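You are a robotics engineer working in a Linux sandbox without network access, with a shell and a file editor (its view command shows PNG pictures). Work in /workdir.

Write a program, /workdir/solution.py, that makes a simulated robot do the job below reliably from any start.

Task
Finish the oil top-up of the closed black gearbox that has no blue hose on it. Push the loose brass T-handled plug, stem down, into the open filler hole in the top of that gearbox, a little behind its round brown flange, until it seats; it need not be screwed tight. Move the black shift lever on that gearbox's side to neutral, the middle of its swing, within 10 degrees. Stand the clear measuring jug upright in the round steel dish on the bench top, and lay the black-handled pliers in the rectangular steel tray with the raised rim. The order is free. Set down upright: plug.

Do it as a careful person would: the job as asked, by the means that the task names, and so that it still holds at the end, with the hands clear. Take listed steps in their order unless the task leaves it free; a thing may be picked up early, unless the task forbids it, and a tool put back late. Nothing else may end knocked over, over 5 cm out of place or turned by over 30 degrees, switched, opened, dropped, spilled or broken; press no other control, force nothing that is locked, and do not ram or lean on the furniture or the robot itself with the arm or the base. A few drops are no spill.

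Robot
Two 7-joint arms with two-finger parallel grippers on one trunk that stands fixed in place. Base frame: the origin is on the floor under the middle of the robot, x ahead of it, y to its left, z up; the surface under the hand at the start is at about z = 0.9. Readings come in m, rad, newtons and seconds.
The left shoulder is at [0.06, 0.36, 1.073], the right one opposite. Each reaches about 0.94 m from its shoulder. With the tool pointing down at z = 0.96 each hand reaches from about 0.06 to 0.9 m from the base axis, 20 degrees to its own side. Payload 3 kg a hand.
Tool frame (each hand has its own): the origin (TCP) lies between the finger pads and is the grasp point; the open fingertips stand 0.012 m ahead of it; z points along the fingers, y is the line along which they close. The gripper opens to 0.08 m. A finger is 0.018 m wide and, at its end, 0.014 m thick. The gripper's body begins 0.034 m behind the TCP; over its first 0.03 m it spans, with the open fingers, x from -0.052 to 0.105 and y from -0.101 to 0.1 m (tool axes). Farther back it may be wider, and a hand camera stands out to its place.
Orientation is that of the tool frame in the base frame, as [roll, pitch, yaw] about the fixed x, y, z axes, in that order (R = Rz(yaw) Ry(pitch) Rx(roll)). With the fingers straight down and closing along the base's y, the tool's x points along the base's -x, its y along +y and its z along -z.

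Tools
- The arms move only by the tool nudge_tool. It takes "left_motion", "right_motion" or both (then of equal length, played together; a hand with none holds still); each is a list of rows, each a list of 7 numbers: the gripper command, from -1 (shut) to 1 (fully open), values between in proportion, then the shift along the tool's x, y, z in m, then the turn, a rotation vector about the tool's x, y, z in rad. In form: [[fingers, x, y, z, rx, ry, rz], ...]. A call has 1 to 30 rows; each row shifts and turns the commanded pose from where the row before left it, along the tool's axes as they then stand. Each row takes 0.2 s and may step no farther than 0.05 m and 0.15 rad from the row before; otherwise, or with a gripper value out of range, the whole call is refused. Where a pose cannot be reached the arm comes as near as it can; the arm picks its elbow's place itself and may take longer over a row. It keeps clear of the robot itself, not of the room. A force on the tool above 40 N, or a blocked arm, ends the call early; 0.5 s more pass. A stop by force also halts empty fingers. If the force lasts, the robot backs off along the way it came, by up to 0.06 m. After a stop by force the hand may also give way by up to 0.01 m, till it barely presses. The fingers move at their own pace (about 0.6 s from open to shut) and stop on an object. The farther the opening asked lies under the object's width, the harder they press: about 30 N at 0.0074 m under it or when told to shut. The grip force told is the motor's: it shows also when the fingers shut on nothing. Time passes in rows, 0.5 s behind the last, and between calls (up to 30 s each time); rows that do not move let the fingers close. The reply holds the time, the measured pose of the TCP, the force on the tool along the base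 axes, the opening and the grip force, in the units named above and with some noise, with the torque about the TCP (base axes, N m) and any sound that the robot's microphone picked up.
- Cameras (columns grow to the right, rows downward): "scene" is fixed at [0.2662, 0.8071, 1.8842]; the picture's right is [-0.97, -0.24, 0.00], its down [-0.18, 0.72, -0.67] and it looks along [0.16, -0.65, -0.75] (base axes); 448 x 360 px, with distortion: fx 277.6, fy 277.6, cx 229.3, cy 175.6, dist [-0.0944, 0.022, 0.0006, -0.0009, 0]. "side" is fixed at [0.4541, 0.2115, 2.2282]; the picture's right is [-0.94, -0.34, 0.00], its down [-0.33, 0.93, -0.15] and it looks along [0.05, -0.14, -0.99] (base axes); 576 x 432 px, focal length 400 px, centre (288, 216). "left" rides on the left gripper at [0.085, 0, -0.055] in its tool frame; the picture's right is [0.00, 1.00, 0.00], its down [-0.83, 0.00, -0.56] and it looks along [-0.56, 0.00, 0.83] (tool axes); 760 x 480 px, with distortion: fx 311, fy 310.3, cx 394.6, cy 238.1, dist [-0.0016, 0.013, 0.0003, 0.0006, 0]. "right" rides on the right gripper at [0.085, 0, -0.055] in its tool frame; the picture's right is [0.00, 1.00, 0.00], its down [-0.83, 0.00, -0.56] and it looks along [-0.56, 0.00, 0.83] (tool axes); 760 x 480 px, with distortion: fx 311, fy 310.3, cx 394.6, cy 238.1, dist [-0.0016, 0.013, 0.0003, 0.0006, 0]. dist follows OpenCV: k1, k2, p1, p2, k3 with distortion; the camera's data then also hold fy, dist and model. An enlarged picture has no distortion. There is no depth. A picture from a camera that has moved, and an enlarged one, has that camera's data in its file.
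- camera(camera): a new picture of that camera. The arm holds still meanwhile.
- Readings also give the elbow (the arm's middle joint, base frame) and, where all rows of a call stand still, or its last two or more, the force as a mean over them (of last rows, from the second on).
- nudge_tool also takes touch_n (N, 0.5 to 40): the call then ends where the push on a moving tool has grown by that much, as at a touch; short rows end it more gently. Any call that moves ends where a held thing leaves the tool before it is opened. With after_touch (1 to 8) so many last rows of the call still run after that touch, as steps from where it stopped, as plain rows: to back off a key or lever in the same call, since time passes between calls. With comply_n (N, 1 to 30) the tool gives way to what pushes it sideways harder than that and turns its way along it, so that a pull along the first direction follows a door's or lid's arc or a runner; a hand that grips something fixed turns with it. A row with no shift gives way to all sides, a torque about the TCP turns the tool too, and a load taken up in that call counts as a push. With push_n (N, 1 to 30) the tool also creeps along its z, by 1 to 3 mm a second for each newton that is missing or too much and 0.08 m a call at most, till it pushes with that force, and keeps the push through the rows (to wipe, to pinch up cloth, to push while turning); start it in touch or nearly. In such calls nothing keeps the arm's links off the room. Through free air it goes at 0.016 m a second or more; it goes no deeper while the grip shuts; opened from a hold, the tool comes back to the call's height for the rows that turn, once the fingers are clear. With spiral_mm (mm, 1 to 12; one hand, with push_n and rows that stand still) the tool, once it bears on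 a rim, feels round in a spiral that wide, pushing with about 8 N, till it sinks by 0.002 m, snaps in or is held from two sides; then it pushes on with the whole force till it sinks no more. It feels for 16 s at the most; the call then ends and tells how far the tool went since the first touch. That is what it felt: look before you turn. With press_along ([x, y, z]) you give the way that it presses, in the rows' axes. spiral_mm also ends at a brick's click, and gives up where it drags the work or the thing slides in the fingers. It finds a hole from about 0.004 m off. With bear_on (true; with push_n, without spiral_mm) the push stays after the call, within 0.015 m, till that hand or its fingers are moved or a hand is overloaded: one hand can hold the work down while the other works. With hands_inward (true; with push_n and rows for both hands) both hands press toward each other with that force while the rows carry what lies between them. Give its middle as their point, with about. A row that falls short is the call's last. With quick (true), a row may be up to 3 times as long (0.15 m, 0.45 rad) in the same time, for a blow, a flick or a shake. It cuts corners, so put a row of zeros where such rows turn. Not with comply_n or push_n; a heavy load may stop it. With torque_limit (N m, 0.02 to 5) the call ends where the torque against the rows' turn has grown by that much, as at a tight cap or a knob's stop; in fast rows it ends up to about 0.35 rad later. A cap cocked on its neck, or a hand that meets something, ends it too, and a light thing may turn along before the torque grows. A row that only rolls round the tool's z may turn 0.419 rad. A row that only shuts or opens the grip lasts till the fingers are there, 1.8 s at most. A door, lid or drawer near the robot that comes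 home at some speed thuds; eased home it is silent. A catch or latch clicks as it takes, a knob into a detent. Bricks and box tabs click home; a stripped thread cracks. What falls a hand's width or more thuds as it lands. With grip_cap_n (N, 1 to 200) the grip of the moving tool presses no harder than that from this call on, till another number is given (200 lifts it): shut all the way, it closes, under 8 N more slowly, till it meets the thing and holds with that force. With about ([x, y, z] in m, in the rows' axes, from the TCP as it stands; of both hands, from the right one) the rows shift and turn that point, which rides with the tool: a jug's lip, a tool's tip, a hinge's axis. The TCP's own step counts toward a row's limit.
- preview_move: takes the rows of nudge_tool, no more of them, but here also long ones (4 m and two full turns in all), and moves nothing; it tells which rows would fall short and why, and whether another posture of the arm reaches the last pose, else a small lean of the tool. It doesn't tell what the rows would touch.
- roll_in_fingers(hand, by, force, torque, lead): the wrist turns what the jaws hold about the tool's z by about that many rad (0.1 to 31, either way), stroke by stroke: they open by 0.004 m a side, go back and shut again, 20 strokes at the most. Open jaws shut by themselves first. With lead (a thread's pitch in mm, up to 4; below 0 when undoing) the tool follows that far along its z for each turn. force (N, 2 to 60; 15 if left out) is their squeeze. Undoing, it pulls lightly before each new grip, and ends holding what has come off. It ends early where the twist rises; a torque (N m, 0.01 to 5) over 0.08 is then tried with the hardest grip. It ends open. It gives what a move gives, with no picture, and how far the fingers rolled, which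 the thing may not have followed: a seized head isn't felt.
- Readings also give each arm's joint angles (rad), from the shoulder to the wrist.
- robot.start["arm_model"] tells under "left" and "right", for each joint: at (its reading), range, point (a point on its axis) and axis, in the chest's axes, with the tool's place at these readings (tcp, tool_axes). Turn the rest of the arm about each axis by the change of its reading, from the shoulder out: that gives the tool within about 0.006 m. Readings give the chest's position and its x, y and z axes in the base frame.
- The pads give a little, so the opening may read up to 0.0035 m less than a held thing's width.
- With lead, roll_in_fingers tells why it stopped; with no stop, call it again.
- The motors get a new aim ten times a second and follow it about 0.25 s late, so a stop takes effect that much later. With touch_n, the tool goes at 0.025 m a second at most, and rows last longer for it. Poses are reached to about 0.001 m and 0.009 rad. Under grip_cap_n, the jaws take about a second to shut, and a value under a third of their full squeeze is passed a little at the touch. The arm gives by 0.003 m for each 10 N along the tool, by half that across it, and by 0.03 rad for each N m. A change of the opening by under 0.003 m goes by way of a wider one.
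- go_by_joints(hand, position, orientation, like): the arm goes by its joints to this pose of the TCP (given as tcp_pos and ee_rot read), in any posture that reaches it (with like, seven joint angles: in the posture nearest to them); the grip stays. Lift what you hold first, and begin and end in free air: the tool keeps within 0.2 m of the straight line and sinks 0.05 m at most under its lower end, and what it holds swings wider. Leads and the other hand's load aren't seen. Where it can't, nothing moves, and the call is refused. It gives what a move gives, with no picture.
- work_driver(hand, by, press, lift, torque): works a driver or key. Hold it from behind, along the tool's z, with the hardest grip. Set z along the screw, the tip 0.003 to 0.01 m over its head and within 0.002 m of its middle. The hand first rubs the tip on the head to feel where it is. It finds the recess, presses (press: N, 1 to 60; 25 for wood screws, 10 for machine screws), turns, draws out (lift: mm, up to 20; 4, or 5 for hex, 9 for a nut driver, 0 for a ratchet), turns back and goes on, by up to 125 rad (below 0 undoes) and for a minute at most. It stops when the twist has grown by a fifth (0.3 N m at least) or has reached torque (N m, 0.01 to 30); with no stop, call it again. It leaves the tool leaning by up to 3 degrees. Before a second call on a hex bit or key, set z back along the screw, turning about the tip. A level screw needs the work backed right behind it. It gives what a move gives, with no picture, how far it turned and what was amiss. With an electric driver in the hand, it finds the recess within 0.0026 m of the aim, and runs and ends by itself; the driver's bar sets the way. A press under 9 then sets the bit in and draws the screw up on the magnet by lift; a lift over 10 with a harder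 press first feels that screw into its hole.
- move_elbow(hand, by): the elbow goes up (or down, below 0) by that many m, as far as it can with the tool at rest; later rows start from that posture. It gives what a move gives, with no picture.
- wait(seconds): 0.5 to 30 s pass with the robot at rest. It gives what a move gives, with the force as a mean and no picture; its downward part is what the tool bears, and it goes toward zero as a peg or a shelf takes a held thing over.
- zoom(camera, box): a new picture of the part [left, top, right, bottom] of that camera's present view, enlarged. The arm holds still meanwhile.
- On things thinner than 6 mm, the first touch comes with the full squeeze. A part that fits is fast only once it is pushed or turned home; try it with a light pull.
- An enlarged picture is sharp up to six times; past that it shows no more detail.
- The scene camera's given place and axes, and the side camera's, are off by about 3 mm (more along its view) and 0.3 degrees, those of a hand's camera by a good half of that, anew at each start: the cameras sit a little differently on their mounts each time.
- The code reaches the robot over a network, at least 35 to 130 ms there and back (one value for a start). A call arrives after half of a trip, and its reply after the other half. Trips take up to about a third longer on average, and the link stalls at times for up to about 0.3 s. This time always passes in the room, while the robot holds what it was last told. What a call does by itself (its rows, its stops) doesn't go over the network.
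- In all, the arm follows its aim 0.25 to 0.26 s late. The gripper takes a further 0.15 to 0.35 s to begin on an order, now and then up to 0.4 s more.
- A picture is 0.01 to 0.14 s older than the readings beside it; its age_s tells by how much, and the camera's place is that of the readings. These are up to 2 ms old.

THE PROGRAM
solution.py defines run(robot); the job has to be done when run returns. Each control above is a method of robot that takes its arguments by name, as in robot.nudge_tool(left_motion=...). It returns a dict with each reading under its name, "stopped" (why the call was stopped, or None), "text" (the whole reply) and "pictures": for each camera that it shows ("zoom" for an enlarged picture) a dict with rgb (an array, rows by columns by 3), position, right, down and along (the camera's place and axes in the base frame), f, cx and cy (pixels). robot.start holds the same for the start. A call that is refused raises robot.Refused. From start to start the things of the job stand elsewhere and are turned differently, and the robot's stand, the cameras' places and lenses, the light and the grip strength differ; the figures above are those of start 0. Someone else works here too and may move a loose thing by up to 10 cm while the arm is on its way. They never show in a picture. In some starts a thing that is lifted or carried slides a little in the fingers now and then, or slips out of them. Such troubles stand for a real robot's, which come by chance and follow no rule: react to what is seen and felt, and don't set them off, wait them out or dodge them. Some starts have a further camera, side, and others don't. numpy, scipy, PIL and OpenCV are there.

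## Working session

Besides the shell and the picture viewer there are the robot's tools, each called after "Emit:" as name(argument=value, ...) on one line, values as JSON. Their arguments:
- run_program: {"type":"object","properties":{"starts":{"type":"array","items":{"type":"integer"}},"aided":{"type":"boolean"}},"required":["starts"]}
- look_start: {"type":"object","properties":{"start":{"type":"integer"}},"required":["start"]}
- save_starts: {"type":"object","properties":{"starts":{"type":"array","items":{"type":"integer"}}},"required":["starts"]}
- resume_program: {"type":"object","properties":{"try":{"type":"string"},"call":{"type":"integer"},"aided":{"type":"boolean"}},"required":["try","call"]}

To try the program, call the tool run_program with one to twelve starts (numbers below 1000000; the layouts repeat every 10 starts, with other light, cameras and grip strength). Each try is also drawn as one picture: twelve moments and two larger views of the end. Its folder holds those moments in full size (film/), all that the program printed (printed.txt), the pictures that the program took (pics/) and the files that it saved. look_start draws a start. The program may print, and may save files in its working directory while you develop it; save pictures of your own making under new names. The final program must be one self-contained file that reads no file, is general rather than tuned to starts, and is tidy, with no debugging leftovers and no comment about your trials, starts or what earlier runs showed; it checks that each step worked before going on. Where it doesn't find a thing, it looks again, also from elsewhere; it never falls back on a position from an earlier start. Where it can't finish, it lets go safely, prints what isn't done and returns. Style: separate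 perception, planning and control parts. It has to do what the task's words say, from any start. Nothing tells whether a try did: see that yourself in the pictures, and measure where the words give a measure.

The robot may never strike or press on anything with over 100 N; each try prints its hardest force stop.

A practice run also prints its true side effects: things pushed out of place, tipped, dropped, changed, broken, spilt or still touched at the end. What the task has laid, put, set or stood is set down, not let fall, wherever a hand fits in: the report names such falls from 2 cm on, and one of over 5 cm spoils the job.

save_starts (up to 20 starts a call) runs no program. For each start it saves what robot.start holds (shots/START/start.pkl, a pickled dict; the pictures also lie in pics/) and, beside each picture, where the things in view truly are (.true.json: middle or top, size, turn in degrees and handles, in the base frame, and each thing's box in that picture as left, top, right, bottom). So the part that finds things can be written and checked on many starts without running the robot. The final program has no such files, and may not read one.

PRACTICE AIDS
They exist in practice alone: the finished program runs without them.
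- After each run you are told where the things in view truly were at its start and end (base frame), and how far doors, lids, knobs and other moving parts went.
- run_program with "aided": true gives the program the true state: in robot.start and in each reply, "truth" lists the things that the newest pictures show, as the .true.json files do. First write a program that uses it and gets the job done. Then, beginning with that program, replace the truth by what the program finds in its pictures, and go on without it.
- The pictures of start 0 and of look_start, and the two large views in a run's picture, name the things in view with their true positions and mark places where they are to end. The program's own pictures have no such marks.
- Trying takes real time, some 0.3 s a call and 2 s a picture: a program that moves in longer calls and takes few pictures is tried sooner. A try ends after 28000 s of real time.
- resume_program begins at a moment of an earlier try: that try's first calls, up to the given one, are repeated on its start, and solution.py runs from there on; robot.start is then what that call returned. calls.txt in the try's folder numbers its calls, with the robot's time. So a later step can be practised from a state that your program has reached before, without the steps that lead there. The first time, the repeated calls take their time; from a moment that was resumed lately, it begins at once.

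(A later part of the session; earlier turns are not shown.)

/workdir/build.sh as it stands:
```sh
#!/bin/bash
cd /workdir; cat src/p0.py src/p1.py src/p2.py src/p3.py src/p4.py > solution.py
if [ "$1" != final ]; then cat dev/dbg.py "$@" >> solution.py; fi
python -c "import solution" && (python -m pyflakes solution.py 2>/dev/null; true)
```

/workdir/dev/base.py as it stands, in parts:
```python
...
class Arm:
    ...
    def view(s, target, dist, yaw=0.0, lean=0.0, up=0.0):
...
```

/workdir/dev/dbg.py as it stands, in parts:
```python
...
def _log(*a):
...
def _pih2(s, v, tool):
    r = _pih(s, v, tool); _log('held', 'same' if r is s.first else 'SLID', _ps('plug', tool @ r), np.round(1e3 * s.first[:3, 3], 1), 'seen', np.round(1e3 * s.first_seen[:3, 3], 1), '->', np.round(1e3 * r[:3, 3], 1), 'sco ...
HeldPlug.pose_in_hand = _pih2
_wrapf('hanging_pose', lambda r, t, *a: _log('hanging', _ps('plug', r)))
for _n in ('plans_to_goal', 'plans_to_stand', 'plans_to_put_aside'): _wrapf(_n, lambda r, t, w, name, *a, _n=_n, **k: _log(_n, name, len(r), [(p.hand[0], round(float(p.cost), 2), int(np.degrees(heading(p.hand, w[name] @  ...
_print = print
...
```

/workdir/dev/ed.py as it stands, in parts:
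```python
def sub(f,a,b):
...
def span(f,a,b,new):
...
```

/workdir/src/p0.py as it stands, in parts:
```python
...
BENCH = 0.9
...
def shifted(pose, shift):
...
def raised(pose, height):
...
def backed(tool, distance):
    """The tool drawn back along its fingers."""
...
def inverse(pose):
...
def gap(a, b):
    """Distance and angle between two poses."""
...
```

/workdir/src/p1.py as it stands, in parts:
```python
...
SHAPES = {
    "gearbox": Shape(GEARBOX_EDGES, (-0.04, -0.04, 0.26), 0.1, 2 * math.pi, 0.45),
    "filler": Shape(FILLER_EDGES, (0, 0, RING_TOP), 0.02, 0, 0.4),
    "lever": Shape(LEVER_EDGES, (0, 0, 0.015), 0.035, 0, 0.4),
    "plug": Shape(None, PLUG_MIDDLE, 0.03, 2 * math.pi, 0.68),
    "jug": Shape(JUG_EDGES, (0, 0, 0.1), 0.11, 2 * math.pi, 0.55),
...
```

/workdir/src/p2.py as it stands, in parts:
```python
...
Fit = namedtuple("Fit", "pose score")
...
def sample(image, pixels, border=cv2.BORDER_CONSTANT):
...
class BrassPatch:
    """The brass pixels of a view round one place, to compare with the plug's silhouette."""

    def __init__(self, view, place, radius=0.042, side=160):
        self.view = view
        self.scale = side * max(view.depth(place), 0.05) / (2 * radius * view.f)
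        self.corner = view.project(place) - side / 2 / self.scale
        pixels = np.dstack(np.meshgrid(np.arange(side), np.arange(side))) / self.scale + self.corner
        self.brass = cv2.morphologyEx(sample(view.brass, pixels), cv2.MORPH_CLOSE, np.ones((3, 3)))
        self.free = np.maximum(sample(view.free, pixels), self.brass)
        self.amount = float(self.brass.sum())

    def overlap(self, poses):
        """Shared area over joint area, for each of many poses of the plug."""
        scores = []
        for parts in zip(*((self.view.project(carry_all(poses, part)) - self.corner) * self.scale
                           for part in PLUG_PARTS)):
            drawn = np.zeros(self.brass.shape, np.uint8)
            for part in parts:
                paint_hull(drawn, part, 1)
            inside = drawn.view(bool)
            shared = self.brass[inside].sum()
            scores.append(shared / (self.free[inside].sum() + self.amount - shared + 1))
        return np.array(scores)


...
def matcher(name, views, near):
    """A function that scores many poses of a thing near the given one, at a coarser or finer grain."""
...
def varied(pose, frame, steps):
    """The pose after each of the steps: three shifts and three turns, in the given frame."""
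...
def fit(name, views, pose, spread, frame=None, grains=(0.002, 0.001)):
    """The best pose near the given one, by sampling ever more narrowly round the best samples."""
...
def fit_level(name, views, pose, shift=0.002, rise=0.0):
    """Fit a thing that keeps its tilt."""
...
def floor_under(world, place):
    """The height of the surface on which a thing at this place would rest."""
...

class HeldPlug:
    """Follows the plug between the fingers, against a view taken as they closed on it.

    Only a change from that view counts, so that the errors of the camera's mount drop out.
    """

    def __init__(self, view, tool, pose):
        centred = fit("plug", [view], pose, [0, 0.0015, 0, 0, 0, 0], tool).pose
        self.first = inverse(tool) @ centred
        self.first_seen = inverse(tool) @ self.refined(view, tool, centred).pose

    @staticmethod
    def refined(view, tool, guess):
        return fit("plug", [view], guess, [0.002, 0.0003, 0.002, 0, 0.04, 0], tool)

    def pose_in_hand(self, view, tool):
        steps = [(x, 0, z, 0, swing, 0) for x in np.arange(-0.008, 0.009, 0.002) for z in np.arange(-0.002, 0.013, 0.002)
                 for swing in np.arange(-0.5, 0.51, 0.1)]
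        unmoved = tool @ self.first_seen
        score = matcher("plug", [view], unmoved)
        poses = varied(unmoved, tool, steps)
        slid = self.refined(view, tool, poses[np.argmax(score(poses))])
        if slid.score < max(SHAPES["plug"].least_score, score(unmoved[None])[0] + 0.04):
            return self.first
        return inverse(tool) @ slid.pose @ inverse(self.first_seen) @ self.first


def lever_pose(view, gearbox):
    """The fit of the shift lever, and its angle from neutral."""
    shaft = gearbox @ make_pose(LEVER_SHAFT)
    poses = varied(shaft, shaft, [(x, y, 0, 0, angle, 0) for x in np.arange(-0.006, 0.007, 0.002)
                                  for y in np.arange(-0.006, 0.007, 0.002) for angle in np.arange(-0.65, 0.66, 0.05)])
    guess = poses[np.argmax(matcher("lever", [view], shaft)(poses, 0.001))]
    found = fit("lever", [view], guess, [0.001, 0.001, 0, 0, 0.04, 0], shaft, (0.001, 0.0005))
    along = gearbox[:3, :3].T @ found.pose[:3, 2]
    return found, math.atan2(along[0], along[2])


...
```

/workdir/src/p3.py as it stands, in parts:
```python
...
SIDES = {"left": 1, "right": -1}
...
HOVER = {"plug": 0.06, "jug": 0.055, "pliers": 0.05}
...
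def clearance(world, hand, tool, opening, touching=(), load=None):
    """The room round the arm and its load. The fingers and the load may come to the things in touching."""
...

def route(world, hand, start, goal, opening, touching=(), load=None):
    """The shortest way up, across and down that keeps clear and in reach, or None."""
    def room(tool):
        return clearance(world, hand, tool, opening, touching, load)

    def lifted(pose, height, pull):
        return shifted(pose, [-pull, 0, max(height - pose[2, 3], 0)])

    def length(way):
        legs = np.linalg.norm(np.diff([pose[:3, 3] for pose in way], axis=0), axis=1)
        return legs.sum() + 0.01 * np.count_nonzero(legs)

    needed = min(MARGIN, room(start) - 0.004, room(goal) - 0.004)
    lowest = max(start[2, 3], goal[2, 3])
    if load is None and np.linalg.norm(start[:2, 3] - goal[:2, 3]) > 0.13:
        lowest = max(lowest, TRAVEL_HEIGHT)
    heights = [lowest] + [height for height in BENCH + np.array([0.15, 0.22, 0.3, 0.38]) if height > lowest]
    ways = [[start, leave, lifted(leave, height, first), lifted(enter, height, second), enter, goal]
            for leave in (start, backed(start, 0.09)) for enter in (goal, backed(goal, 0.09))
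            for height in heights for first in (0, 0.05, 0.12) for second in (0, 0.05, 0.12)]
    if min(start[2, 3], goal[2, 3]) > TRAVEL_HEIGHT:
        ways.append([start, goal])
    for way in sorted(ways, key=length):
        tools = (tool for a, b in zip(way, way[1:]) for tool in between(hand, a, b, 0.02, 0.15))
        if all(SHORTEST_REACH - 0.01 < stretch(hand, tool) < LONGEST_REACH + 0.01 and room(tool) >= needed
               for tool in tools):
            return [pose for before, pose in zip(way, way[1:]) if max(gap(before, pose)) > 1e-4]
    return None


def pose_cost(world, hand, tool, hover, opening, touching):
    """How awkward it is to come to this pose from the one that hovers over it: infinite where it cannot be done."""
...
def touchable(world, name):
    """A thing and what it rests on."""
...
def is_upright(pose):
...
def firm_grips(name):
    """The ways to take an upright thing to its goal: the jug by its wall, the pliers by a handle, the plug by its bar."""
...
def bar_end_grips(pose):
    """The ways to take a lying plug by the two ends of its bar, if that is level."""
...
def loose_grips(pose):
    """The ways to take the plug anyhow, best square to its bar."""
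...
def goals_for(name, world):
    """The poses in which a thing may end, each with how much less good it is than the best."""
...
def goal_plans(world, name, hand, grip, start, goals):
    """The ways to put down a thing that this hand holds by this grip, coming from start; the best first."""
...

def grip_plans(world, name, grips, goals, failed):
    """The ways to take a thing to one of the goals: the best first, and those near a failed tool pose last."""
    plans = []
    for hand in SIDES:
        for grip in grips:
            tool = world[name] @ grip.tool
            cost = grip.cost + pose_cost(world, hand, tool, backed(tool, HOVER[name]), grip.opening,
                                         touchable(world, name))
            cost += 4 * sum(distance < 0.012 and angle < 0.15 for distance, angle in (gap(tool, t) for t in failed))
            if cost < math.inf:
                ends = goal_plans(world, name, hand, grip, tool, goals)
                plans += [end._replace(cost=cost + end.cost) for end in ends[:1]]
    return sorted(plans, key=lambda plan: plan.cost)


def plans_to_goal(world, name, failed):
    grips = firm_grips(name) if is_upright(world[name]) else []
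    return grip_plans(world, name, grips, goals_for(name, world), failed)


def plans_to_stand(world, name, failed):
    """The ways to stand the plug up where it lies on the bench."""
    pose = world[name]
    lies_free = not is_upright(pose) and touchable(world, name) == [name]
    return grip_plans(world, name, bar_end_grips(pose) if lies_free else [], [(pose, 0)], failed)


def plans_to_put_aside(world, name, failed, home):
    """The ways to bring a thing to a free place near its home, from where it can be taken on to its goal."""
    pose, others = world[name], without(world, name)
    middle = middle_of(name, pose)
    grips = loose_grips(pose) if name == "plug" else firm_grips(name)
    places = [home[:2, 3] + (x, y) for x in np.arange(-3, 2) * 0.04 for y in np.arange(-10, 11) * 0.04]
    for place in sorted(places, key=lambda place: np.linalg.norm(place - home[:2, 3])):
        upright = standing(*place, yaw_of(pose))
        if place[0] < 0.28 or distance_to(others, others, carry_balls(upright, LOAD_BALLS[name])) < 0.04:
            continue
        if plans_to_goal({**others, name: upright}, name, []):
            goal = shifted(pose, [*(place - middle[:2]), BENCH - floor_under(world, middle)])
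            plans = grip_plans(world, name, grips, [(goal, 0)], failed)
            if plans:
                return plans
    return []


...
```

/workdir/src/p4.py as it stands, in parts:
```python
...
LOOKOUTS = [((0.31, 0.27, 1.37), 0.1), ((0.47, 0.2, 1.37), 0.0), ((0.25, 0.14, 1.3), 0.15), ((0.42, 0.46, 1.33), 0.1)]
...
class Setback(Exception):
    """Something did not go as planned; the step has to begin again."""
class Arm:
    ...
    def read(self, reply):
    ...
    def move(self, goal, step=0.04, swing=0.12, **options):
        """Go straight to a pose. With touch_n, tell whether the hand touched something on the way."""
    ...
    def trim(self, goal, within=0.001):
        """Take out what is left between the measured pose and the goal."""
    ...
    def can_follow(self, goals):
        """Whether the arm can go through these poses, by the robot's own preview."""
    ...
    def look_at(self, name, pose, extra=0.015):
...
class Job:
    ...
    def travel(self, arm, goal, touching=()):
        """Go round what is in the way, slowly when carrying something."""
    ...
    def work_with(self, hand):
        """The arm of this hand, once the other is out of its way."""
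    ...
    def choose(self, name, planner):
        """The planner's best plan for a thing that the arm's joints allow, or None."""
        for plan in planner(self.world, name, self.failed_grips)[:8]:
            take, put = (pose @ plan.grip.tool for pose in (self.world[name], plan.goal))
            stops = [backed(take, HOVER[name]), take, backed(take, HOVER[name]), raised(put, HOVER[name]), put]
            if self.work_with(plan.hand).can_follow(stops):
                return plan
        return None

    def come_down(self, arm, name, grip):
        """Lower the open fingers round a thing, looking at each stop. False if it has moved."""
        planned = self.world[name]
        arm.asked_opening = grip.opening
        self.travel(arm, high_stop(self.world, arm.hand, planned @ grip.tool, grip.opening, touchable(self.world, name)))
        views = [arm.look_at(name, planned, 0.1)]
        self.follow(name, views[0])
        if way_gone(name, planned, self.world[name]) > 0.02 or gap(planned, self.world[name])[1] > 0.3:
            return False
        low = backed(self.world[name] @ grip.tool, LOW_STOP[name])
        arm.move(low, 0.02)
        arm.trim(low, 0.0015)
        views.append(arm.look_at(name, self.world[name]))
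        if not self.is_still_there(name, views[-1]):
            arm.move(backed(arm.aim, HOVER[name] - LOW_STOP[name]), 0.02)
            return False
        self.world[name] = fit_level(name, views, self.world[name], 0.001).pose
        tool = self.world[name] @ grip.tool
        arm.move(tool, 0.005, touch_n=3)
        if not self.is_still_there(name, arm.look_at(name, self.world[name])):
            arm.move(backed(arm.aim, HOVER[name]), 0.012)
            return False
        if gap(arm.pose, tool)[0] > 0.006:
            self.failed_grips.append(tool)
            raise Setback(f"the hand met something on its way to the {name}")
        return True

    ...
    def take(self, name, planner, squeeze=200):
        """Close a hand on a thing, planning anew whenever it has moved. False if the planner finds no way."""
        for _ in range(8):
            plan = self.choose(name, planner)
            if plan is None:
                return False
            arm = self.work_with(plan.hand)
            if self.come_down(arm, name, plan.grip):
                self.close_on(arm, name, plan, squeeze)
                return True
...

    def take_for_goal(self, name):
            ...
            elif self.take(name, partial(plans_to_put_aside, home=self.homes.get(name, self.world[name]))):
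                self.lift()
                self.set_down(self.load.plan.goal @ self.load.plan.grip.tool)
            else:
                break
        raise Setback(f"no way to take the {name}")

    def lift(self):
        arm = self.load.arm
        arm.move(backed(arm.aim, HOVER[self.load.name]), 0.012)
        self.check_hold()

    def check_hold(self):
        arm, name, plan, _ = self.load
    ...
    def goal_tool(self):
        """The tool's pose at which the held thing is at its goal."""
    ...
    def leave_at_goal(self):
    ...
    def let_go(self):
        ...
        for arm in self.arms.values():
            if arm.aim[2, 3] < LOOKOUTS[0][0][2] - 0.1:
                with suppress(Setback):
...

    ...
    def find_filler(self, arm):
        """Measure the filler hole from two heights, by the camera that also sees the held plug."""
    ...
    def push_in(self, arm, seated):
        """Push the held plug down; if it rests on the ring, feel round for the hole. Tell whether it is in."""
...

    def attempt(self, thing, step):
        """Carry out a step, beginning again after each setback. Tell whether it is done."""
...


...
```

View /workdir/v/a.png

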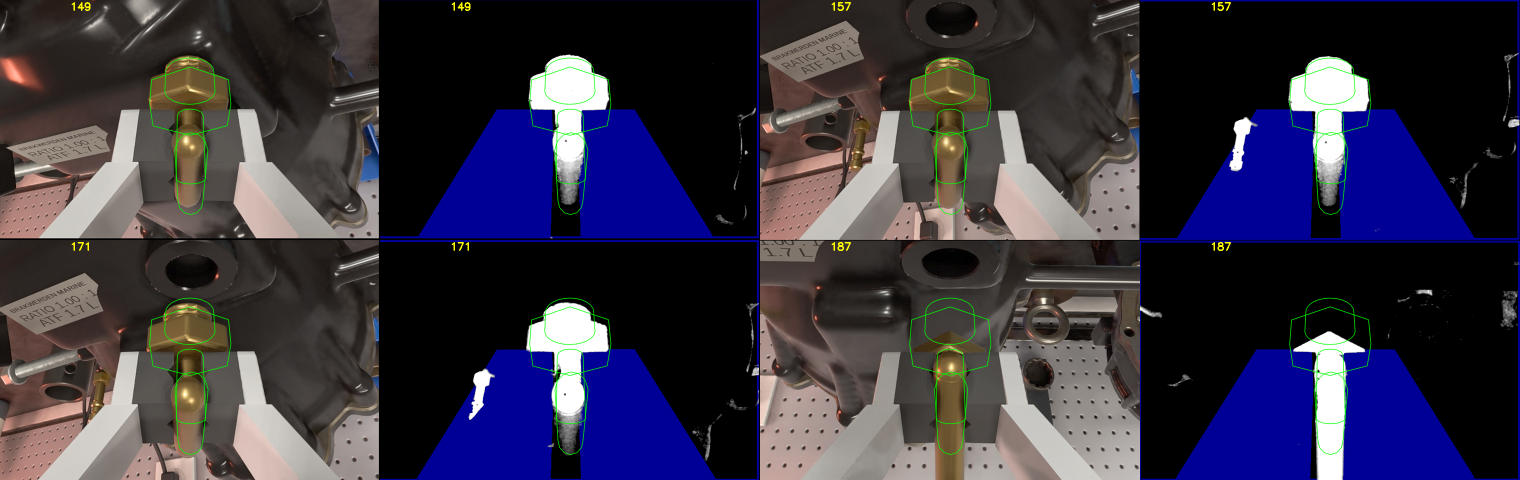

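```bash
cd /workdir/dev && cat > ch4.py <<'E'
from ed import *
sub('src/p2.py','''        self.brass = cv2.morphologyEx(sample(view.brass, pixels), cv2.MORPH_CLOSE, np.ones((3, 3)))
''','''        brass = cv2.morphologyEx(sample(view.brass, pixels), cv2.MORPH_CLOSE, np.ones((3, 3)))
        _, labels = cv2.connectedComponents((brass > 0.1).astype(np.uint8))
        central = slice(side * 3 // 10, side * 7 // 10)
        self.brass = brass * np.isin(labels, labels[central, central])
''')
sub('src/p2.py','"""The brass pixels of a view round one place,','"""The brass patches of a view that come near one place,')
span('src/p2.py','class HeldPlug','def lever_pose','''class HeldPlug:
    """Follows the plug between the fingers, against a view taken as they closed on it.

    Only a change from that view counts, so that the errors of the camera's mount drop out.
    """

    def __init__(self, view, tool, pose):
        centred = fit("plug", [view], pose, [0, 0.0015, 0, 0, 0, 0], tool).pose
        self.first = inverse(tool) @ centred
        self.first_seen = inverse(tool) @ fit("plug", [view], centred, [0.002, 0.0003, 0.002, 0, 0, 0], tool).pose

    def pose_in_hand(self, view, tool):
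        """The plug's pose in the tool's frame. A slide or swing must fit clearly better than none."""
        unmoved = tool @ self.first_seen
        score = matcher("plug", [view], unmoved)
        steps = [(x, 0, z, 0, swing, 0) for x in np.arange(-0.008, 0.009, 0.002)
                 for z in np.arange(-0.004, 0.013, 0.002) for swing in np.arange(-0.7, 0.71, 0.1)]
        poses = varied(unmoved, tool, steps)
        swung = fit("plug", [view], poses[np.argmax(score(poses))], [0.002, 0.0003, 0.002, 0, 0.04, 0], tool)
        slid = fit("plug", [view], unmoved, [0.003, 0.0003, 0.005, 0, 0, 0], tool)
        best = Fit(unmoved, max(score(unmoved[None])[0], SHAPES["plug"].least_score - 0.05))
        for found in (slid, swung):
            if found.score > best.score + 0.05:
                best = found
        return inverse(tool) @ best.pose @ inverse(self.first_seen) @ self.first


''')
span('src/p3.py','def grip_plans','def plans_to_goal','''def grip_options(world, name, grips, failed):
    """Cost, hand and grip of each way to get at a thing. Those near a failed tool pose cost more."""
    options = []
    for hand in SIDES:
        for grip in grips:
            tool = world[name] @ grip.tool
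            cost = grip.cost + pose_cost(world, hand, tool, backed(tool, HOVER[name]), grip.opening,
                                         touchable(world, name))
            cost += 4 * sum(distance < 0.012 and angle < 0.15 for distance, angle in (gap(tool, t) for t in failed))
            if cost < math.inf:
                options.append((cost, hand, grip))
    return options


def whole_plans(world, name, options, goals):
    """The ways to take a thing and bring it to one of the goals, the best first."""
    plans = [end._replace(cost=cost + end.cost) for cost, hand, grip in options
             for end in goal_plans(world, name, hand, grip, world[name] @ grip.tool, goals)[:1]]
    return sorted(plans, key=lambda plan: plan.cost)


''')
sub('src/p3.py','return grip_plans(world, name, grips, goals_for(name, world), failed)','return whole_plans(world, name, grip_options(world, name, grips, failed), goals_for(name, world))')
sub('src/p3.py','''    lies_free = not is_upright(pose) and touchable(world, name) == [name]
    return grip_plans(world, name, bar_end_grips(pose) if lies_free else [], [(pose, 0)], failed)''','''    grips = bar_end_grips(pose) if not is_upright(pose) and touchable(world, name) == [name] else []
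    return whole_plans(world, name, grip_options(world, name, grips, failed), [(pose, 0)])''')
sub('src/p3.py','''    grips = loose_grips(pose) if name == "plug" else firm_grips(name)
''','''    options = grip_options(world, name, loose_grips(pose) if name == "plug" else firm_grips(name), failed)
''')
sub('src/p3.py','''        if plans_to_goal({**others, name: upright}, name, []):
            goal = shifted(pose, [*(place - middle[:2]), BENCH - floor_under(world, middle)])
            plans = grip_plans(world, name, grips, [(goal, 0)], failed)
            if plans:
                return plans
''','''        goal = shifted(pose, [*(place - middle[:2]), BENCH - floor_under(world, middle)])
        plans = whole_plans(world, name, options, [(goal, 0)])
        if plans and plans_to_goal({**others, name: upright}, name, []):
            return plans
''')
sub('src/p3.py','''def route(world, hand, start, goal, opening, touching=(), load=None):
    """The shortest way up, across and down that keeps clear and in reach, or None."""
    def room(tool):
        return clearance(world, hand, tool, opening, touching, load)

    def lifted(pose, height, pull):
        return shifted(pose, [-pull, 0, max(height - pose[2, 3], 0)])
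''','''def route(world, hand, start, goal, opening, touching=(), load=None):
    """The shortest way up, across and down that keeps clear and in reach, or None."""
    def room(tool):
        return clearance(world, hand, tool, opening, touching, load)

    def lifted(pose, height, pull):
        return shifted(pose, [-pull, 0, max(height - pose[2, 3], 0)])

    def ends(pose):
        return pose, backed(pose, 0.09), shifted(pose, [-0.1, 0, 0.02])
''')
sub('src/p3.py','for leave in (start, backed(start, 0.09)) for enter in (goal, backed(goal, 0.09))','for leave in ends(start) for enter in ends(goal)')
F='src/p4.py'
sub(F,'''            if self.work_with(plan.hand).can_follow(stops):
                return plan''','''            arm = self.work_with(plan.hand)
            if arm.can_follow(stops) and route(self.world, plan.hand, arm.aim, stops[0], plan.grip.opening):
                return plan''')
sub(F,'''        self.world[name] = fit_level(name, views, self.world[name], 0.001).pose
''','''        rise = 0.002 if "gearbox" in touchable(self.world, name) else 0
        self.world[name] = fit_level(name, views, self.world[name], 0.001 + rise / 2, rise).pose
''')
sub(F,'''            if arm.aim[2, 3] < LOOKOUTS[0][0][2] - 0.1:''','''            if arm.aim[2, 3] < LOOKOUTS[0][0][2] - 0.1 or not arm.asked_opening:''')
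span(F,'''        self.lift()
        for _ in range(3):''','    def attempt','''        self.lift()
        self.find_filler(arm)
        self.held = watch.pose_in_hand(arm.look_at("plug", arm.pose @ self.held, 0.005), arm.pose)
        tool = self.goal_tool()
        self.travel(arm, raised(tool, 0.025), ["gearbox"])
        if not arm.move(raised(tool, 0.012), 0.005, touch_n=4):
            arm.trim(raised(tool, 0.009), 0.0007)
        if not self.push_in(arm, tool):
            raise Setback("the plug did not go into the filler hole")
        self.leave_at_goal()

''')
sub('dev/dbg.py',"'same' if r is s.first else 'SLID'","'same' if max(gap(r, s.first)) < 1e-6 else 'SLID'")
sub('dev/dbg.py',"lambda r, t, w, name, *a, _n=_n, **k: _log(","lambda r, t, w, name, *a, _n=_n, **k: (a and a[0] is not _S['job'].failed_grips) or _log(")
E
python ch4.py; cd ..; python - <<'E'
s=open('/workdir/src/p4.py').read()
a='''            if arm.can_follow(stops) and route(self.world, plan.hand, arm.aim, stops[0], plan.grip.opening):
                return plan'''
b='''            way = route(self.world, plan.hand, arm.aim, stops[0], plan.grip.opening)
            if way is not None and arm.can_follow(stops):
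                return plan'''
open('/workdir/src/p4.py','w').write(s.replace(a,b))
E
cat > dev/rep.sh <<'E'
#!/bin/bash
# short report of a batch
cd /workdir; for d in runs/$1_*; do echo "== $d $(tail -1 $d/log.txt | cut -c1-11)"; grep "DROP\|LIES\|PRINT\|plans_to_stand plug [1-9]\|plans_to_put\|SLID\|CAL\|hanging\|STOP stopped\|preview\|Traceback\|Error" $d/log.txt | cut -c1-${2:-150} | head -${3:-14}; done
E
chmod +x dev/rep.sh; ./build.sh; cd dev; python t7.py | cut -c1-150 | tail -3
```

```text
7 jug 7 r c2.8 107>49 g-135 clr19 w3 0.2s | pliers 3 l c2.1 -82>-50 g116 clr37 w2 0.0s | plug 1 r c7.6 90>120 g-60 clr1 w2 0.0s
8 jug 40 r c2.3 -15>-19 g165 clr149 w2 0.6s | pliers 4 l c2.3 98>6 g-8 clr17 w2 0.0s | plug 5 l c2.9 -90>-90 g-90 clr27 w2 0.1s
9 jug 27 r c2.5 133>131 g135 clr106 w2 0.4s | pliers 2 l c2.2 66>10 g28 clr22 w2 0.0s | plug 3 l c3.6 -90>-90 g-90 clr27 w2 0.0s
```

Emit:
run_program(starts=[28,21,20,30,34,37], aided=true)

```text
start 28: the program ran to its end; ended at 192 s after 164 calls; force stops 0; side effects: none; picture: runs/018_start28/film.png
truly, at the start (base frame, m): oil filler plug middle [0.39, 0.2, 0.918], turned -90.0 degrees; bolted gearbox middle [0.636, 0.08, 1.065], turned 90.0 degrees; bolted shift lever middle [0.565, -0.017, 1.171], turned to 31.9 degrees (shut -32.0, open 32.0); measuring jug middle [0.318, -0.184, 0.972], turned 169.0 degrees; parts dish top [0.622, -0.226, 0.914], turned 16.0 degrees; circlip pliers middle [0.521, 0.419, 0.905], turned -90.0 degrees; drying tray top [0.318, 0.469, 0.901], turned 172.0 degrees; bolted output coupling middle [0.47, 0.06, 1.112], turned to 0.0 degrees (shut 0.0, open 360.0); inner mounting bolt middle [0.65, -0.107, 1.148], turned to 0.0 degrees (shut 0.0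, open 14283.0); bolt shank middle [0.65, -0.07, 1.148], slid to 0.0 (shut 0.0, open 0.063); bolt shank middle [0.65, 0.257, 1.149], slid to 0.0 (shut 0.0, open 0.042); outer mounting bolt middle [0.65, 0.283, 1.149], turned to 0.0 degrees (shut 0.0, open 9474.0)
truly, at the end (base frame, m): oil filler plug middle [0.567, 0.096, 1.208], turned -88.0 degrees; bolted gearbox middle [0.636, 0.08, 1.065], turned 90.0 degrees; bolted shift lever middle [0.561, -0.017, 1.172], turned to 0.0 degrees (shut -32.0, open 32.0); measuring jug middle [0.615, -0.227, 0.986], turned 171.0 degrees; parts dish top [0.622, -0.226, 0.914], turned 16.0 degrees; circlip pliers middle [0.317, 0.455, 0.909], turned 178.0 degrees; drying tray top [0.318, 0.469, 0.901], turned 172.0 degrees; bolted output coupling middle [0.47, 0.06, 1.112], turned to 0.0 degrees (shut 0.0, open 360.0); bolt shank middle [0.65, 0.257, 1.149], slid to 0.0 (shut 0.0, open 0.042); outer mounting bolt middle [0.65, 0.283, 1.149], turned to 0.0 degrees (shut 0.0, open 9474.0); inner mounting bolt middle [0.65, -0.107, 1.148], turned to 0.0 degrees (shut 0.0, open 14283.0)
truly, parts that move: bolted shift lever turns from -32 (shut) to 32 (open) degrees: 31.9 at the start, 0 to 31.9 on the way, 0 at the end; bolted output coupling turns from 0 (shut) to 360 (open) degrees: 0 at the start, 0 to 0 on the way, 0 at the end; inner mounting bolt turns from 0 (shut) to 14283 (open) degrees: 0 at the start, 0 to 0 on the way, 0 at the end; bolt shank slides from 0 (shut) to 63 (open) mm: 0 at the start, 0 to 0 on the way, 0 at the end; bolt shank slides from 0 (shut) to 42 (open) mm: 0 at the start, 0 to 0 on the way, 0 at the end; outer mounting bolt turns from 0 (shut) to 9474 (open) degrees: 0 at the start, 0 to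 0 on the way, 0 at the end; bolted input shaft turns from 0 (shut) to 360 (open) degrees: 0 at the start, 0 to 0 on the way, 0 at the end; heater dial turns from 0 (shut) to 90 (open) degrees: 0 at the start, 0 to 0 on the way, 0 at the end
plug: the plug did not stay at the goal

start 21: the program ran to its end; ended at 138 s after 123 calls; force stops 0; side effects: none; picture: runs/018_start21/film.png
truly, at the start (base frame, m): oil filler plug middle [0.39, 0.1, 0.918], turned -90.0 degrees; bolted gearbox middle [0.636, -0.02, 1.065], turned 90.0 degrees; bolted shift lever middle [0.565, -0.118, 1.171], turned to 31.9 degrees (shut -32.0, open 32.0); measuring jug middle [0.27, -0.122, 0.972], turned -90.0 degrees; parts dish top [0.62, -0.314, 0.914], turned -57.0 degrees; circlip pliers middle [0.522, 0.319, 0.905], turned -90.0 degrees; drying tray top [0.336, 0.28, 0.901], turned 15.0 degrees; bolted output coupling middle [0.47, -0.04, 1.112], turned to 0.0 degrees (shut 0.0, open 360.0); inner mounting bolt middle [0.65, -0.207, 1.148], turned to 0.0 degrees (shut 0.0, open 14283.0); bolt shank middle [0.65, -0.17, 1.148], slid to 0.0 (shut 0.0, open 0.063); bolt shank middle [0.65, 0.157, 1.149], slid to 0.0 (shut 0.0, open 0.042); outer mounting bolt middle [0.65, 0.183, 1.149], turned to 0.0 degrees (shut 0.0, open 9474.0)
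truly, at the end (base frame, m): oil filler plug middle [0.567, -0.004, 1.208], turned -88.0 degrees; bolted gearbox middle [0.636, -0.02, 1.065], turned 90.0 degrees; bolted shift lever middle [0.561, -0.118, 1.172], turned to 0.0 degrees (shut -32.0, open 32.0); measuring jug middle [0.608, -0.324, 0.986], turned -136.0 degrees; parts dish top [0.62, -0.314, 0.914], turned -57.0 degrees; circlip pliers middle [0.343, 0.265, 0.909], turned -158.0 degrees; drying tray top [0.336, 0.28, 0.901], turned 15.0 degrees; bolted output coupling middle [0.47, -0.04, 1.112], turned to 0.0 degrees (shut 0.0, open 360.0); inner mounting bolt middle [0.65, -0.207, 1.148], turned to 0.0 degrees (shut 0.0, open 14283.0); outer mounting bolt middle [0.65, 0.183, 1.149], turned to 0.0 degrees (shut 0.0, open 9474.0); bolt shank middle [0.65, -0.17, 1.148], slid to 0.0 (shut 0.0, open 0.063); bolt shank middle [0.65, 0.157, 1.149], slid to 0.0 (shut 0.0, open 0.042)
truly, parts that move: bolted shift lever turns from -32 (shut) to 32 (open) degrees: 31.9 at the start, 0 to 31.9 on the way, 0 at the end; bolted output coupling turns from 0 (shut) to 360 (open) degrees: 0 at the start, 0 to 0 on the way, 0 at the end; inner mounting bolt turns from 0 (shut) to 14283 (open) degrees: 0 at the start, 0 to 0 on the way, 0 at the end; bolt shank slides from 0 (shut) to 63 (open) mm: 0 at the start, 0 to 0 on the way, 0 at the end; bolt shank slides from 0 (shut) to 42 (open) mm: 0 at the start, 0 to 0 on the way, 0 at the end; outer mounting bolt turns from 0 (shut) to 9474 (open) degrees: 0 at the start, 0 to 0 on the way, 0 at the end; bolted input shaft turns from 0 (shut) to 360 (open) degrees: 0 at the start, 0 to 0 on the way, 0 at the end; spanners drawer slides from 0 (shut) to 400 (open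) mm: 0 at the start, 0 to 0 on the way, 0 at the end

start 20: the program ran to its end; ended at 141 s after 124 calls; force stops 0; side effects: none; picture: runs/018_start20/film.png
truly, at the start (base frame, m): oil filler plug middle [0.44, 0.15, 0.918], turned -90.0 degrees; bolted gearbox middle [0.686, 0.03, 1.065], turned 90.0 degrees; bolted shift lever middle [0.615, -0.068, 1.171], turned to 31.9 degrees (shut -32.0, open 32.0); measuring jug middle [0.402, -0.18, 0.972], turned -129.0 degrees; parts dish top [0.611, -0.368, 0.914], turned -177.0 degrees; circlip pliers middle [0.572, 0.369, 0.905], turned -90.0 degrees; drying tray top [0.4, 0.416, 0.901], turned 94.0 degrees; bolted output coupling middle [0.52, 0.01, 1.112], turned to 0.0 degrees (shut 0.0, open 360.0)
truly, at the end (base frame, m): oil filler plug middle [0.617, 0.046, 1.208], turned -90.0 degrees; bolted gearbox middle [0.686, 0.03, 1.065], turned 90.0 degrees; bolted shift lever middle [0.611, -0.068, 1.172], turned to 0.0 degrees (shut -32.0, open 32.0); measuring jug middle [0.605, -0.376, 0.986], turned -138.0 degrees; parts dish top [0.611, -0.368, 0.914], turned -177.0 degrees; circlip pliers middle [0.417, 0.423, 0.909], turned -79.0 degrees; drying tray top [0.4, 0.416, 0.901], turned 94.0 degrees; bolted output coupling middle [0.52, 0.01, 1.112], turned to 0.0 degrees (shut 0.0, open 360.0)
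truly, parts that move: bolted shift lever turns from -32 (shut) to 32 (open) degrees: 31.9 at the start, 0 to 31.9 on the way, 0 at the end; bolted output coupling turns from 0 (shut) to 360 (open) degrees: 0 at the start, 0 to 0 on the way, 0 at the end; outer mounting bolt turns from 0 (shut) to 9474 (open) degrees: 0 at the start, 0 to 0 on the way, 0 at the end; inner mounting bolt turns from 0 (shut) to 14283 (open) degrees: 0 at the start, 0 to 0 on the way, 0 at the end; bolt shank slides from 0 (shut) to 63 (open) mm: 0 at the start, 0 to 0 on the way, 0 at the end; bolt shank slides from 0 (shut) to 42 (open) mm: 0 at the start, 0 to 0 on the way, 0 at the end; bolted input shaft turns from 0 (shut) to 360 (open) degrees: 0 at the start, 0 to 0 on the way, 0 at the end; spanners drawer slides from 0 (shut) to 400 (open) mm: 0 at the start, 0 to 0 on the way, 0 at the end

start 30: the program ran to its end; ended at 145 s after 120 calls; force stops 0; side effects: none; picture: runs/018_start30/film.png
truly, at the start (base frame, m): oil filler plug middle [0.44, 0.15, 0.918], turned -90.0 degrees; bolted gearbox middle [0.686, 0.03, 1.065], turned 90.0 degrees; bolted shift lever middle [0.615, -0.068, 1.171], turned to 31.9 degrees (shut -32.0, open 32.0); measuring jug middle [0.402, -0.18, 0.972], turned -129.0 degrees; parts dish top [0.611, -0.368, 0.914], turned -177.0 degrees; circlip pliers middle [0.572, 0.369, 0.905], turned -90.0 degrees; drying tray top [0.4, 0.416, 0.901], turned 94.0 degrees; inner mounting bolt middle [0.7, -0.157, 1.148], turned to 0.0 degrees (shut 0.0, open 14283.0); bolted output coupling middle [0.52, 0.01, 1.112], turned to 0.0 degrees (shut 0.0, open 360.0); bolt shank middle [0.7, -0.12, 1.148], slid to 0.0 (shut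 0.0, open 0.063); outer mounting bolt middle [0.7, 0.233, 1.149], turned to 0.0 degrees (shut 0.0, open 9474.0); bolt shank middle [0.7, 0.206, 1.149], slid to 0.0 (shut 0.0, open 0.042)
truly, at the end (base frame, m): oil filler plug middle [0.617, 0.046, 1.208], turned -88.0 degrees; bolted gearbox middle [0.686, 0.03, 1.065], turned 90.0 degrees; bolted shift lever middle [0.611, -0.068, 1.172], turned to 0.0 degrees (shut -32.0, open 32.0); measuring jug middle [0.597, -0.379, 0.986], turned -142.0 degrees; parts dish top [0.611, -0.368, 0.914], turned -177.0 degrees; circlip pliers middle [0.417, 0.418, 0.909], turned -78.0 degrees; drying tray top [0.4, 0.416, 0.901], turned 94.0 degrees; bolted output coupling middle [0.52, 0.01, 1.112], turned to 0.0 degrees (shut 0.0, open 360.0); outer mounting bolt middle [0.7, 0.233, 1.149], turned to 0.0 degrees (shut 0.0, open 9474.0)
truly, parts that move: bolted shift lever turns from -32 (shut) to 32 (open) degrees: 31.9 at the start, 0 to 31.9 on the way, 0 at the end; inner mounting bolt turns from 0 (shut) to 14283 (open) degrees: 0 at the start, 0 to 0 on the way, 0 at the end; bolted output coupling turns from 0 (shut) to 360 (open) degrees: 0 at the start, 0 to 0 on the way, 0 at the end; bolt shank slides from 0 (shut) to 63 (open) mm: 0 at the start, 0 to 0 on the way, 0 at the end; outer mounting bolt turns from 0 (shut) to 9474 (open) degrees: 0 at the start, 0 to 0 on the way, 0 at the end; bolt shank slides from 0 (shut) to 42 (open) mm: 0 at the start, 0 to 0 on the way, 0 at the end; bolted input shaft turns from 0 (shut) to 360 (open) degrees: 0 at the start, 0 to 0 on the way, 0 at the end; spanners drawer slides from 0 (shut) to 400 (open) mm: 0 at the start, 0 to 0 on the way, 0 at the end

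start 34: the program ran to its end; ended at 177 s after 162 calls; force stops 0; side effects: none; picture: runs/018_start34/film.png
truly, at the start (base frame, m): oil filler plug middle [0.39, 0.15, 0.918], turned -90.0 degrees; bolted gearbox middle [0.636, 0.03, 1.065], turned 90.0 degrees; bolted shift lever middle [0.565, -0.067, 1.171], turned to 31.9 degrees (shut -32.0, open 32.0); measuring jug middle [0.291, -0.18, 0.972], turned -3.0 degrees; parts dish top [0.549, -0.299, 0.914], turned 85.0 degrees; circlip pliers middle [0.521, 0.369, 0.905], turned -90.0 degrees; drying tray top [0.347, 0.283, 0.901], turned -176.0 degrees; inner mounting bolt middle [0.65, -0.157, 1.148], turned to 0.0 degrees (shut 0.0, open 14283.0); bolt shank middle [0.65, -0.12, 1.148], slid to 0.0 (shut 0.0, open 0.063); bolted output coupling middle [0.47, 0.01, 1.112], turned to 0.0 degrees (shut 0.0, open 360.0); bolt shank middle [0.65, 0.207, 1.149], slid to 0.0 (shut 0.0, open 0.042); outer mounting bolt middle [0.65, 0.233, 1.149], turned to 0.0 degrees (shut 0.0, open 9474.0)
truly, at the end (base frame, m): oil filler plug middle [0.567, 0.046, 1.208], turned -88.0 degrees; bolted gearbox middle [0.636, 0.03, 1.065], turned 90.0 degrees; bolted shift lever middle [0.561, -0.067, 1.172], turned to -0.0 degrees (shut -32.0, open 32.0); measuring jug middle [0.538, -0.293, 0.986], turned 138.0 degrees; parts dish top [0.549, -0.299, 0.914], turned 85.0 degrees; circlip pliers middle [0.352, 0.268, 0.909], turned -169.0 degrees; drying tray top [0.347, 0.283, 0.901], turned -176.0 degrees; bolted output coupling middle [0.47, 0.01, 1.112], turned to 0.0 degrees (shut 0.0, open 360.0); outer mounting bolt middle [0.65, 0.233, 1.149], turned to 0.0 degrees (shut 0.0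, open 9474.0); bolt shank middle [0.65, 0.207, 1.149], slid to 0.0 (shut 0.0, open 0.042); inner mounting bolt middle [0.65, -0.157, 1.148], turned to 0.0 degrees (shut 0.0, open 14283.0); bolt shank middle [0.65, -0.12, 1.148], slid to 0.0 (shut 0.0, open 0.063)
truly, parts that move: bolted shift lever turns from -32 (shut) to 32 (open) degrees: 31.9 at the start, -0.3 to 31.9 on the way, -0 at the end; inner mounting bolt turns from 0 (shut) to 14283 (open) degrees: 0 at the start, 0 to 0 on the way, 0 at the end; bolt shank slides from 0 (shut) to 63 (open) mm: 0 at the start, 0 to 0 on the way, 0 at the end; bolted output coupling turns from 0 (shut) to 360 (open) degrees: 0 at the start, 0 to 0 on the way, 0 at the end; bolt shank slides from 0 (shut) to 42 (open) mm: 0 at the start, 0 to 0 on the way, 0 at the end; outer mounting bolt turns from 0 (shut) to 9474 (open) degrees: 0 at the start, 0 to 0 on the way, 0 at the end; bolted input shaft turns from 0 (shut) to 360 (open) degrees: 0 at the start, 0 to 0 on the way, 0 at the end; spanners drawer slides from 0 (shut) to 400 (open) mm: 0 at the start, 0 to 0 on the way, 0 at the end
plug: the plug did not stay at the goal

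start 37: the program ran to its end; ended at 144 s after 121 calls; force stops 0; side effects: none; picture: runs/018_start37/film.png
truly, at the start (base frame, m): oil filler plug middle [0.44, 0.0, 0.918], turned -90.0 degrees; bolted gearbox middle [0.686, -0.12, 1.065], turned 90.0 degrees; bolted shift lever middle [0.615, -0.218, 1.171], turned to 31.9 degrees (shut -32.0, open 32.0); measuring jug middle [0.444, -0.181, 0.972], turned -77.0 degrees; parts dish top [0.651, -0.411, 0.914], turned 127.0 degrees; circlip pliers middle [0.572, 0.219, 0.905], turned -90.0 degrees; drying tray top [0.383, 0.43, 0.901], turned 116.0 degrees; bolted output coupling middle [0.52, -0.14, 1.112], turned to 0.0 degrees (shut 0.0, open 360.0); bolt shank middle [0.7, -0.27, 1.148], slid to 0.0 (shut 0.0, open 0.063); inner mounting bolt middle [0.7, -0.307, 1.148], turned to 0.0 degrees (shut 0.0, open 14283.0)
truly, at the end (base frame, m): oil filler plug middle [0.617, -0.104, 1.208], turned -89.0 degrees; bolted gearbox middle [0.686, -0.12, 1.065], turned 90.0 degrees; bolted shift lever middle [0.611, -0.218, 1.172], turned to -0.0 degrees (shut -32.0, open 32.0); measuring jug middle [0.635, -0.422, 0.986], turned -138.0 degrees; parts dish top [0.651, -0.411, 0.914], turned 127.0 degrees; circlip pliers middle [0.396, 0.437, 0.909], turned -58.0 degrees; drying tray top [0.383, 0.43, 0.901], turned 116.0 degrees; bolted output coupling middle [0.52, -0.14, 1.112], turned to 0.0 degrees (shut 0.0, open 360.0); bolt shank middle [0.7, -0.27, 1.148], slid to 0.0 (shut 0.0, open 0.063)
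truly, parts that move: bolted shift lever turns from -32 (shut) to 32 (open) degrees: 31.9 at the start, -0.2 to 31.9 on the way, -0 at the end; bolted output coupling turns from 0 (shut) to 360 (open) degrees: 0 at the start, 0 to 0 on the way, 0 at the end; bolt shank slides from 0 (shut) to 63 (open) mm: 0 at the start, 0 to 0 on the way, 0 at the end; inner mounting bolt turns from 0 (shut) to 14283 (open) degrees: 0 at the start, 0 to 0 on the way, 0 at the end; bolted input shaft turns from 0 (shut) to 360 (open) degrees: 0 at the start, 0 to 0 on the way, 0 at the end; bolt shank slides from 0 (shut) to 42 (open) mm: 0 at the start, 0 to 0 on the way, 0 at the end; outer mounting bolt turns from 0 (shut) to 9474 (open) degrees: 0 at the start, 0 to 0 on the way, 0 at the end; spanners drawer slides from 0 (shut) to 400 (open) mm: 0 at the start, 0 to 0 on the way, 0 at the end
```

```bash
cd /workdir; dev/rep.sh 018 200; for s in 28 34; do n=$(grep -n "did not stay" runs/018_start$s/log.txt | head -1 | cut -d: -f1); sed -n "$((n-24)),$((n))p" runs/018_start$s/log.txt | cut -c1-170; echo; done
```

```text
== runs/018_start20 [124 138.7]
[109 128.0]    mv l 5 {'push_n': 12, 'spiral_mm': 4} [0.6166 0.0448 1.2189] w 0.0073 j7 -1.119 STOP stopped in row 5 (left hand): it sank and bears again, or is held from two sides; the commanded pose
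[109 128.0] CAL True left [-0.5  0.5 -0. ]
== runs/018_start21 [123 135.8]
[108 125.3] CAL True left [-0.8 -0.5  0.4]
== runs/018_start28 [164 189.4]
[108 135.9] held SLID plug (0.5619,0.0873,1.2133) y-88 t0 err[-1.1 -8.7 -2.7] 1 [ 0.4 -1.3 29.8] seen [ 6.7 -1.3 28.8] -> [-8.4 -1.4 34.9] score0 [0.78] true tilt 0
[117 145.6] CAL True left [ 0.6 -0.5 -1.2]
[121 149.8] PRINT plug: the plug did not stay at the goal
[150 179.7] CAL True left [-0.7 -0.2  0.2]
== runs/018_start30 [120 142.2]
[105 131.9]    mv l 5 {'push_n': 12, 'spiral_mm': 4} [0.6166 0.0463 1.2209] w 0.0074 j7 -1.019 STOP stopped in row 5 (left hand): it sank and bears again, or is held from two sides; the commanded pose
[105 131.9] CAL True left [-1.8  0.3 -0.3]
== runs/018_start34 [162 175.3]
[101 117.3] held SLID plug (0.5677,0.0345,1.2149) y92 t0 err[ -0.3 -12.5  -3.1] -0 [ 1.2 -0.8 30.6] seen [10.  -0.7 29.1] -> [-9.9 -0.5 33.4] score0 [0.7] true tilt 0
[107 123.8] CAL True left [-0.7 -0.2 -1.3]
[111 127.6] PRINT plug: the plug did not stay at the goal
[148 166.7]    mv l 5 {'push_n': 12, 'spiral_mm': 4} [0.5668 0.0439 1.2178] w 0.0075 j7 -0.974 STOP stopped in row 5 (left hand): it sank and bears again, or is held from two sides; the commanded pose
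[148 166.7] CAL True left [-1.7  0.   1.3]
== runs/018_start37 [121 141.8]
[106 131.4]    mv r 5 {'push_n': 12, 'spiral_mm': 4} [ 0.6165 -0.1053  1.2177] w 0.0074 j7 -1.136 STOP stopped in row 5 (right hand): it sank and bears again, or is held from two sides; the commanded 
[106 131.4] CAL True right [-0.5  0.5  0.2]
[102 131.8]    mv l 14  [0.3868 0.2    1.2778] w 0.007 j7 -1.121  
[103 134.5]    mv l 10  [0.5589 0.0953 1.2794] w 0.007 j7 -1.056  
[104 134.5]   fit [104] 1.24 filler (0.5655,0.0969,0.9000) y2 t0 err[-1.5  0.4  0. ] 2
[106 135.9]    mv l 2  [0.5628 0.0955 1.2482] w 0.007 j7 -1.059  
[107 135.9]   fit [104, 107] 1.15 filler (0.5655,0.0969,0.9000) y2 t0 err[-1.5  0.4  0. ] 2
[108 135.9]   fit [108] 0.90 plug (0.5617,0.0955,1.2154) y-88 t5 err[-1.3 -0.5 -0.6] 1
[108 135.9]   fit [108] 0.90 plug (0.5618,0.0936,1.2143) y-88 t0 err[-1.2 -2.4 -1.7] 1
[108 135.9] held SLID plug (0.5619,0.0873,1.2133) y-88 t0 err[-1.1 -8.7 -2.7] 1 [ 0.4 -1.3 29.8] seen [ 6.7 -1.3 28.8] -> [-8.4 -1.4 34.9] score0 [0.78] true tilt 0
[110 137.6]    mv l 1  [0.5641 0.1047 1.2491] w 0.007 j7 -1.075  
[111 138.8]    mv l 3 {'touch_n': 4} [0.5641 0.1044 1.2353] w 0.007 j7 -1.073  
[112 139.6]    mv l 1  [0.5669 0.1051 1.2336] w 0.007 j7 -1.072  
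[113 140.5]    mv l 1  [0.5669 0.105  1.2321] w 0.007 j7 -1.08  
[114 141.3]    mv l 1  [0.5662 0.105  1.2335] w 0.007 j7 -1.079  
[115 142.1]    mv l 1  [0.5661 0.1052 1.2327] w 0.007 j7 -1.068  
[116 144.0]    mv l 9 {'touch_n': 4} [0.5661 0.1058 1.2251] w 0.007 j7 -1.068 STOP touch 
[117 145.6]    mv l 5 {'push_n': 12} [0.566  0.1059 1.2251] w 0.0073 j7 -1.07  
[117 145.6] CAL True left [ 0.6 -0.5 -1.2]
[118 147.3]    mv l 1 {'grip_cap_n': 200} [0.566  0.106  1.2251] w 0.0361 j7 -1.068  
[119 148.5]    mv l 3  [0.5658 0.1061 1.2536] w 0.0361 j7 -1.068  
[120 149.8]    mv l 3  [0.565  0.1058 1.3361] w 0.0361 j7 -1.066  
[121 149.8] sight 1 [0.92, 0.65, 0.64, 0.64] plug (0.5658,0.1044,1.1886) y92 t0 err[-0.2 -1.6 -5.4] -0 0.3s
[121 149.8]   fit [121] 0.93 plug (0.5654,0.1051,1.1902) y-87 t0 err[-0.6 -0.9 -3.8] 1
[121 149.8]   fit [121] 0.93 plug (0.5655,0.1051,1.1902) y-87 t0 err[-0.5 -0.9 -3.8] 1
[121 149.8]   fit [121] 0.93 plug (0.5653,0.1061,1.1921) y-88 t1 err[-0.7  0.1 -1.9] 0
[121 149.8] PRINT plug: the plug did not stay at the goal

[ 92 108.3]   fit [92] 0.74 plug (0.3896,0.1491,0.8996) y90 t0 err[-0.4 -0.9 -0.4] 0
[ 92 108.3]   fit [92] 0.79 plug (0.3896,0.1579,0.9011) y90 t0 err[-0.4  7.9  1.1] 0
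[ 93 110.1]    mv l 5  [0.3895 0.1476 0.9901] w 0.0076 j7 -0.965  
[ 95 113.5]    mv l 14  [0.3897 0.1491 1.2797] w 0.0076 j7 -0.967  
[ 96 116.1]    mv l 10  [0.5691 0.0454 1.278 ] w 0.0076 j7 -0.997  
[ 97 116.1]   fit [97] 1.23 filler (0.5663,0.0460,0.9000) y2 t0 err[-0.7 -0.5  0. ] 2
[ 99 117.3]    mv l 2  [0.568  0.0443 1.2483] w 0.0076 j7 -0.993  
[100 117.3]   fit [97, 100] 1.18 filler (0.5663,0.0460,0.9000) y2 t0 err[-0.7 -0.5  0. ] 2
[101 117.3]   fit [101] 0.90 plug (0.5674,0.0446,1.2175) y92 t2 err[-0.6 -2.4 -0.5] -0
[101 117.3]   fit [101] 0.90 plug (0.5675,0.0433,1.2164) y92 t0 err[-0.5 -3.7 -1.6] -0
[101 117.3] held SLID plug (0.5677,0.0345,1.2149) y92 t0 err[ -0.3 -12.5  -3.1] -0 [ 1.2 -0.8 30.6] seen [10.  -0.7 29.1] -> [-9.9 -0.5 33.4] score0 [0.7] true tilt 0
[103 118.6]    mv l 1  [0.5681 0.0549 1.2461] w 0.0076 j7 -1.009  
[104 119.7]    mv l 3 {'touch_n': 4} [0.5678 0.0553 1.233 ] w 0.0076 j7 -1.007  
[105 120.5]    mv l 1  [0.5669 0.0556 1.2314] w 0.0076 j7 -0.997  
[106 122.2]    mv l 9 {'touch_n': 4} [0.5664 0.055  1.2237] w 0.0076 j7 -0.997 STOP touch 
[107 123.8]    mv l 5 {'push_n': 12} [0.5663 0.0551 1.2237] w 0.0076 j7 -0.995  
[107 123.8] CAL True left [-0.7 -0.2 -1.3]
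[108 125.3]    mv l 1 {'grip_cap_n': 200} [0.5663 0.0552 1.2236] w 0.0365 j7 -0.995  
[109 126.6]    mv l 3  [0.5661 0.0542 1.2529] w 0.0365 j7 -0.995  
[110 127.6]    mv l 2  [0.5652 0.0537 1.3289] w 0.0365 j7 -0.997  
[111 127.6] sight 1 [0.93, 0.66, 0.66, 0.59] plug (0.5662,0.0539,1.1886) y92 t0 err[ 0.2 -3.1 -5.4] 0 0.3s
[111 127.6]   fit [111] 0.93 plug (0.5663,0.0549,1.1903) y92 t0 err[ 0.3 -2.1 -3.7] 0
[111 127.6]   fit [111] 0.93 plug (0.5664,0.0547,1.1903) y93 t0 err[ 0.4 -2.3 -3.7] 1
[111 127.6]   fit [111] 0.93 plug (0.5660,0.0552,1.1901) y91 t2 err[-0.  -1.8 -3.9] -1
[111 127.6] PRINT plug: the plug did not stay at the goal
```

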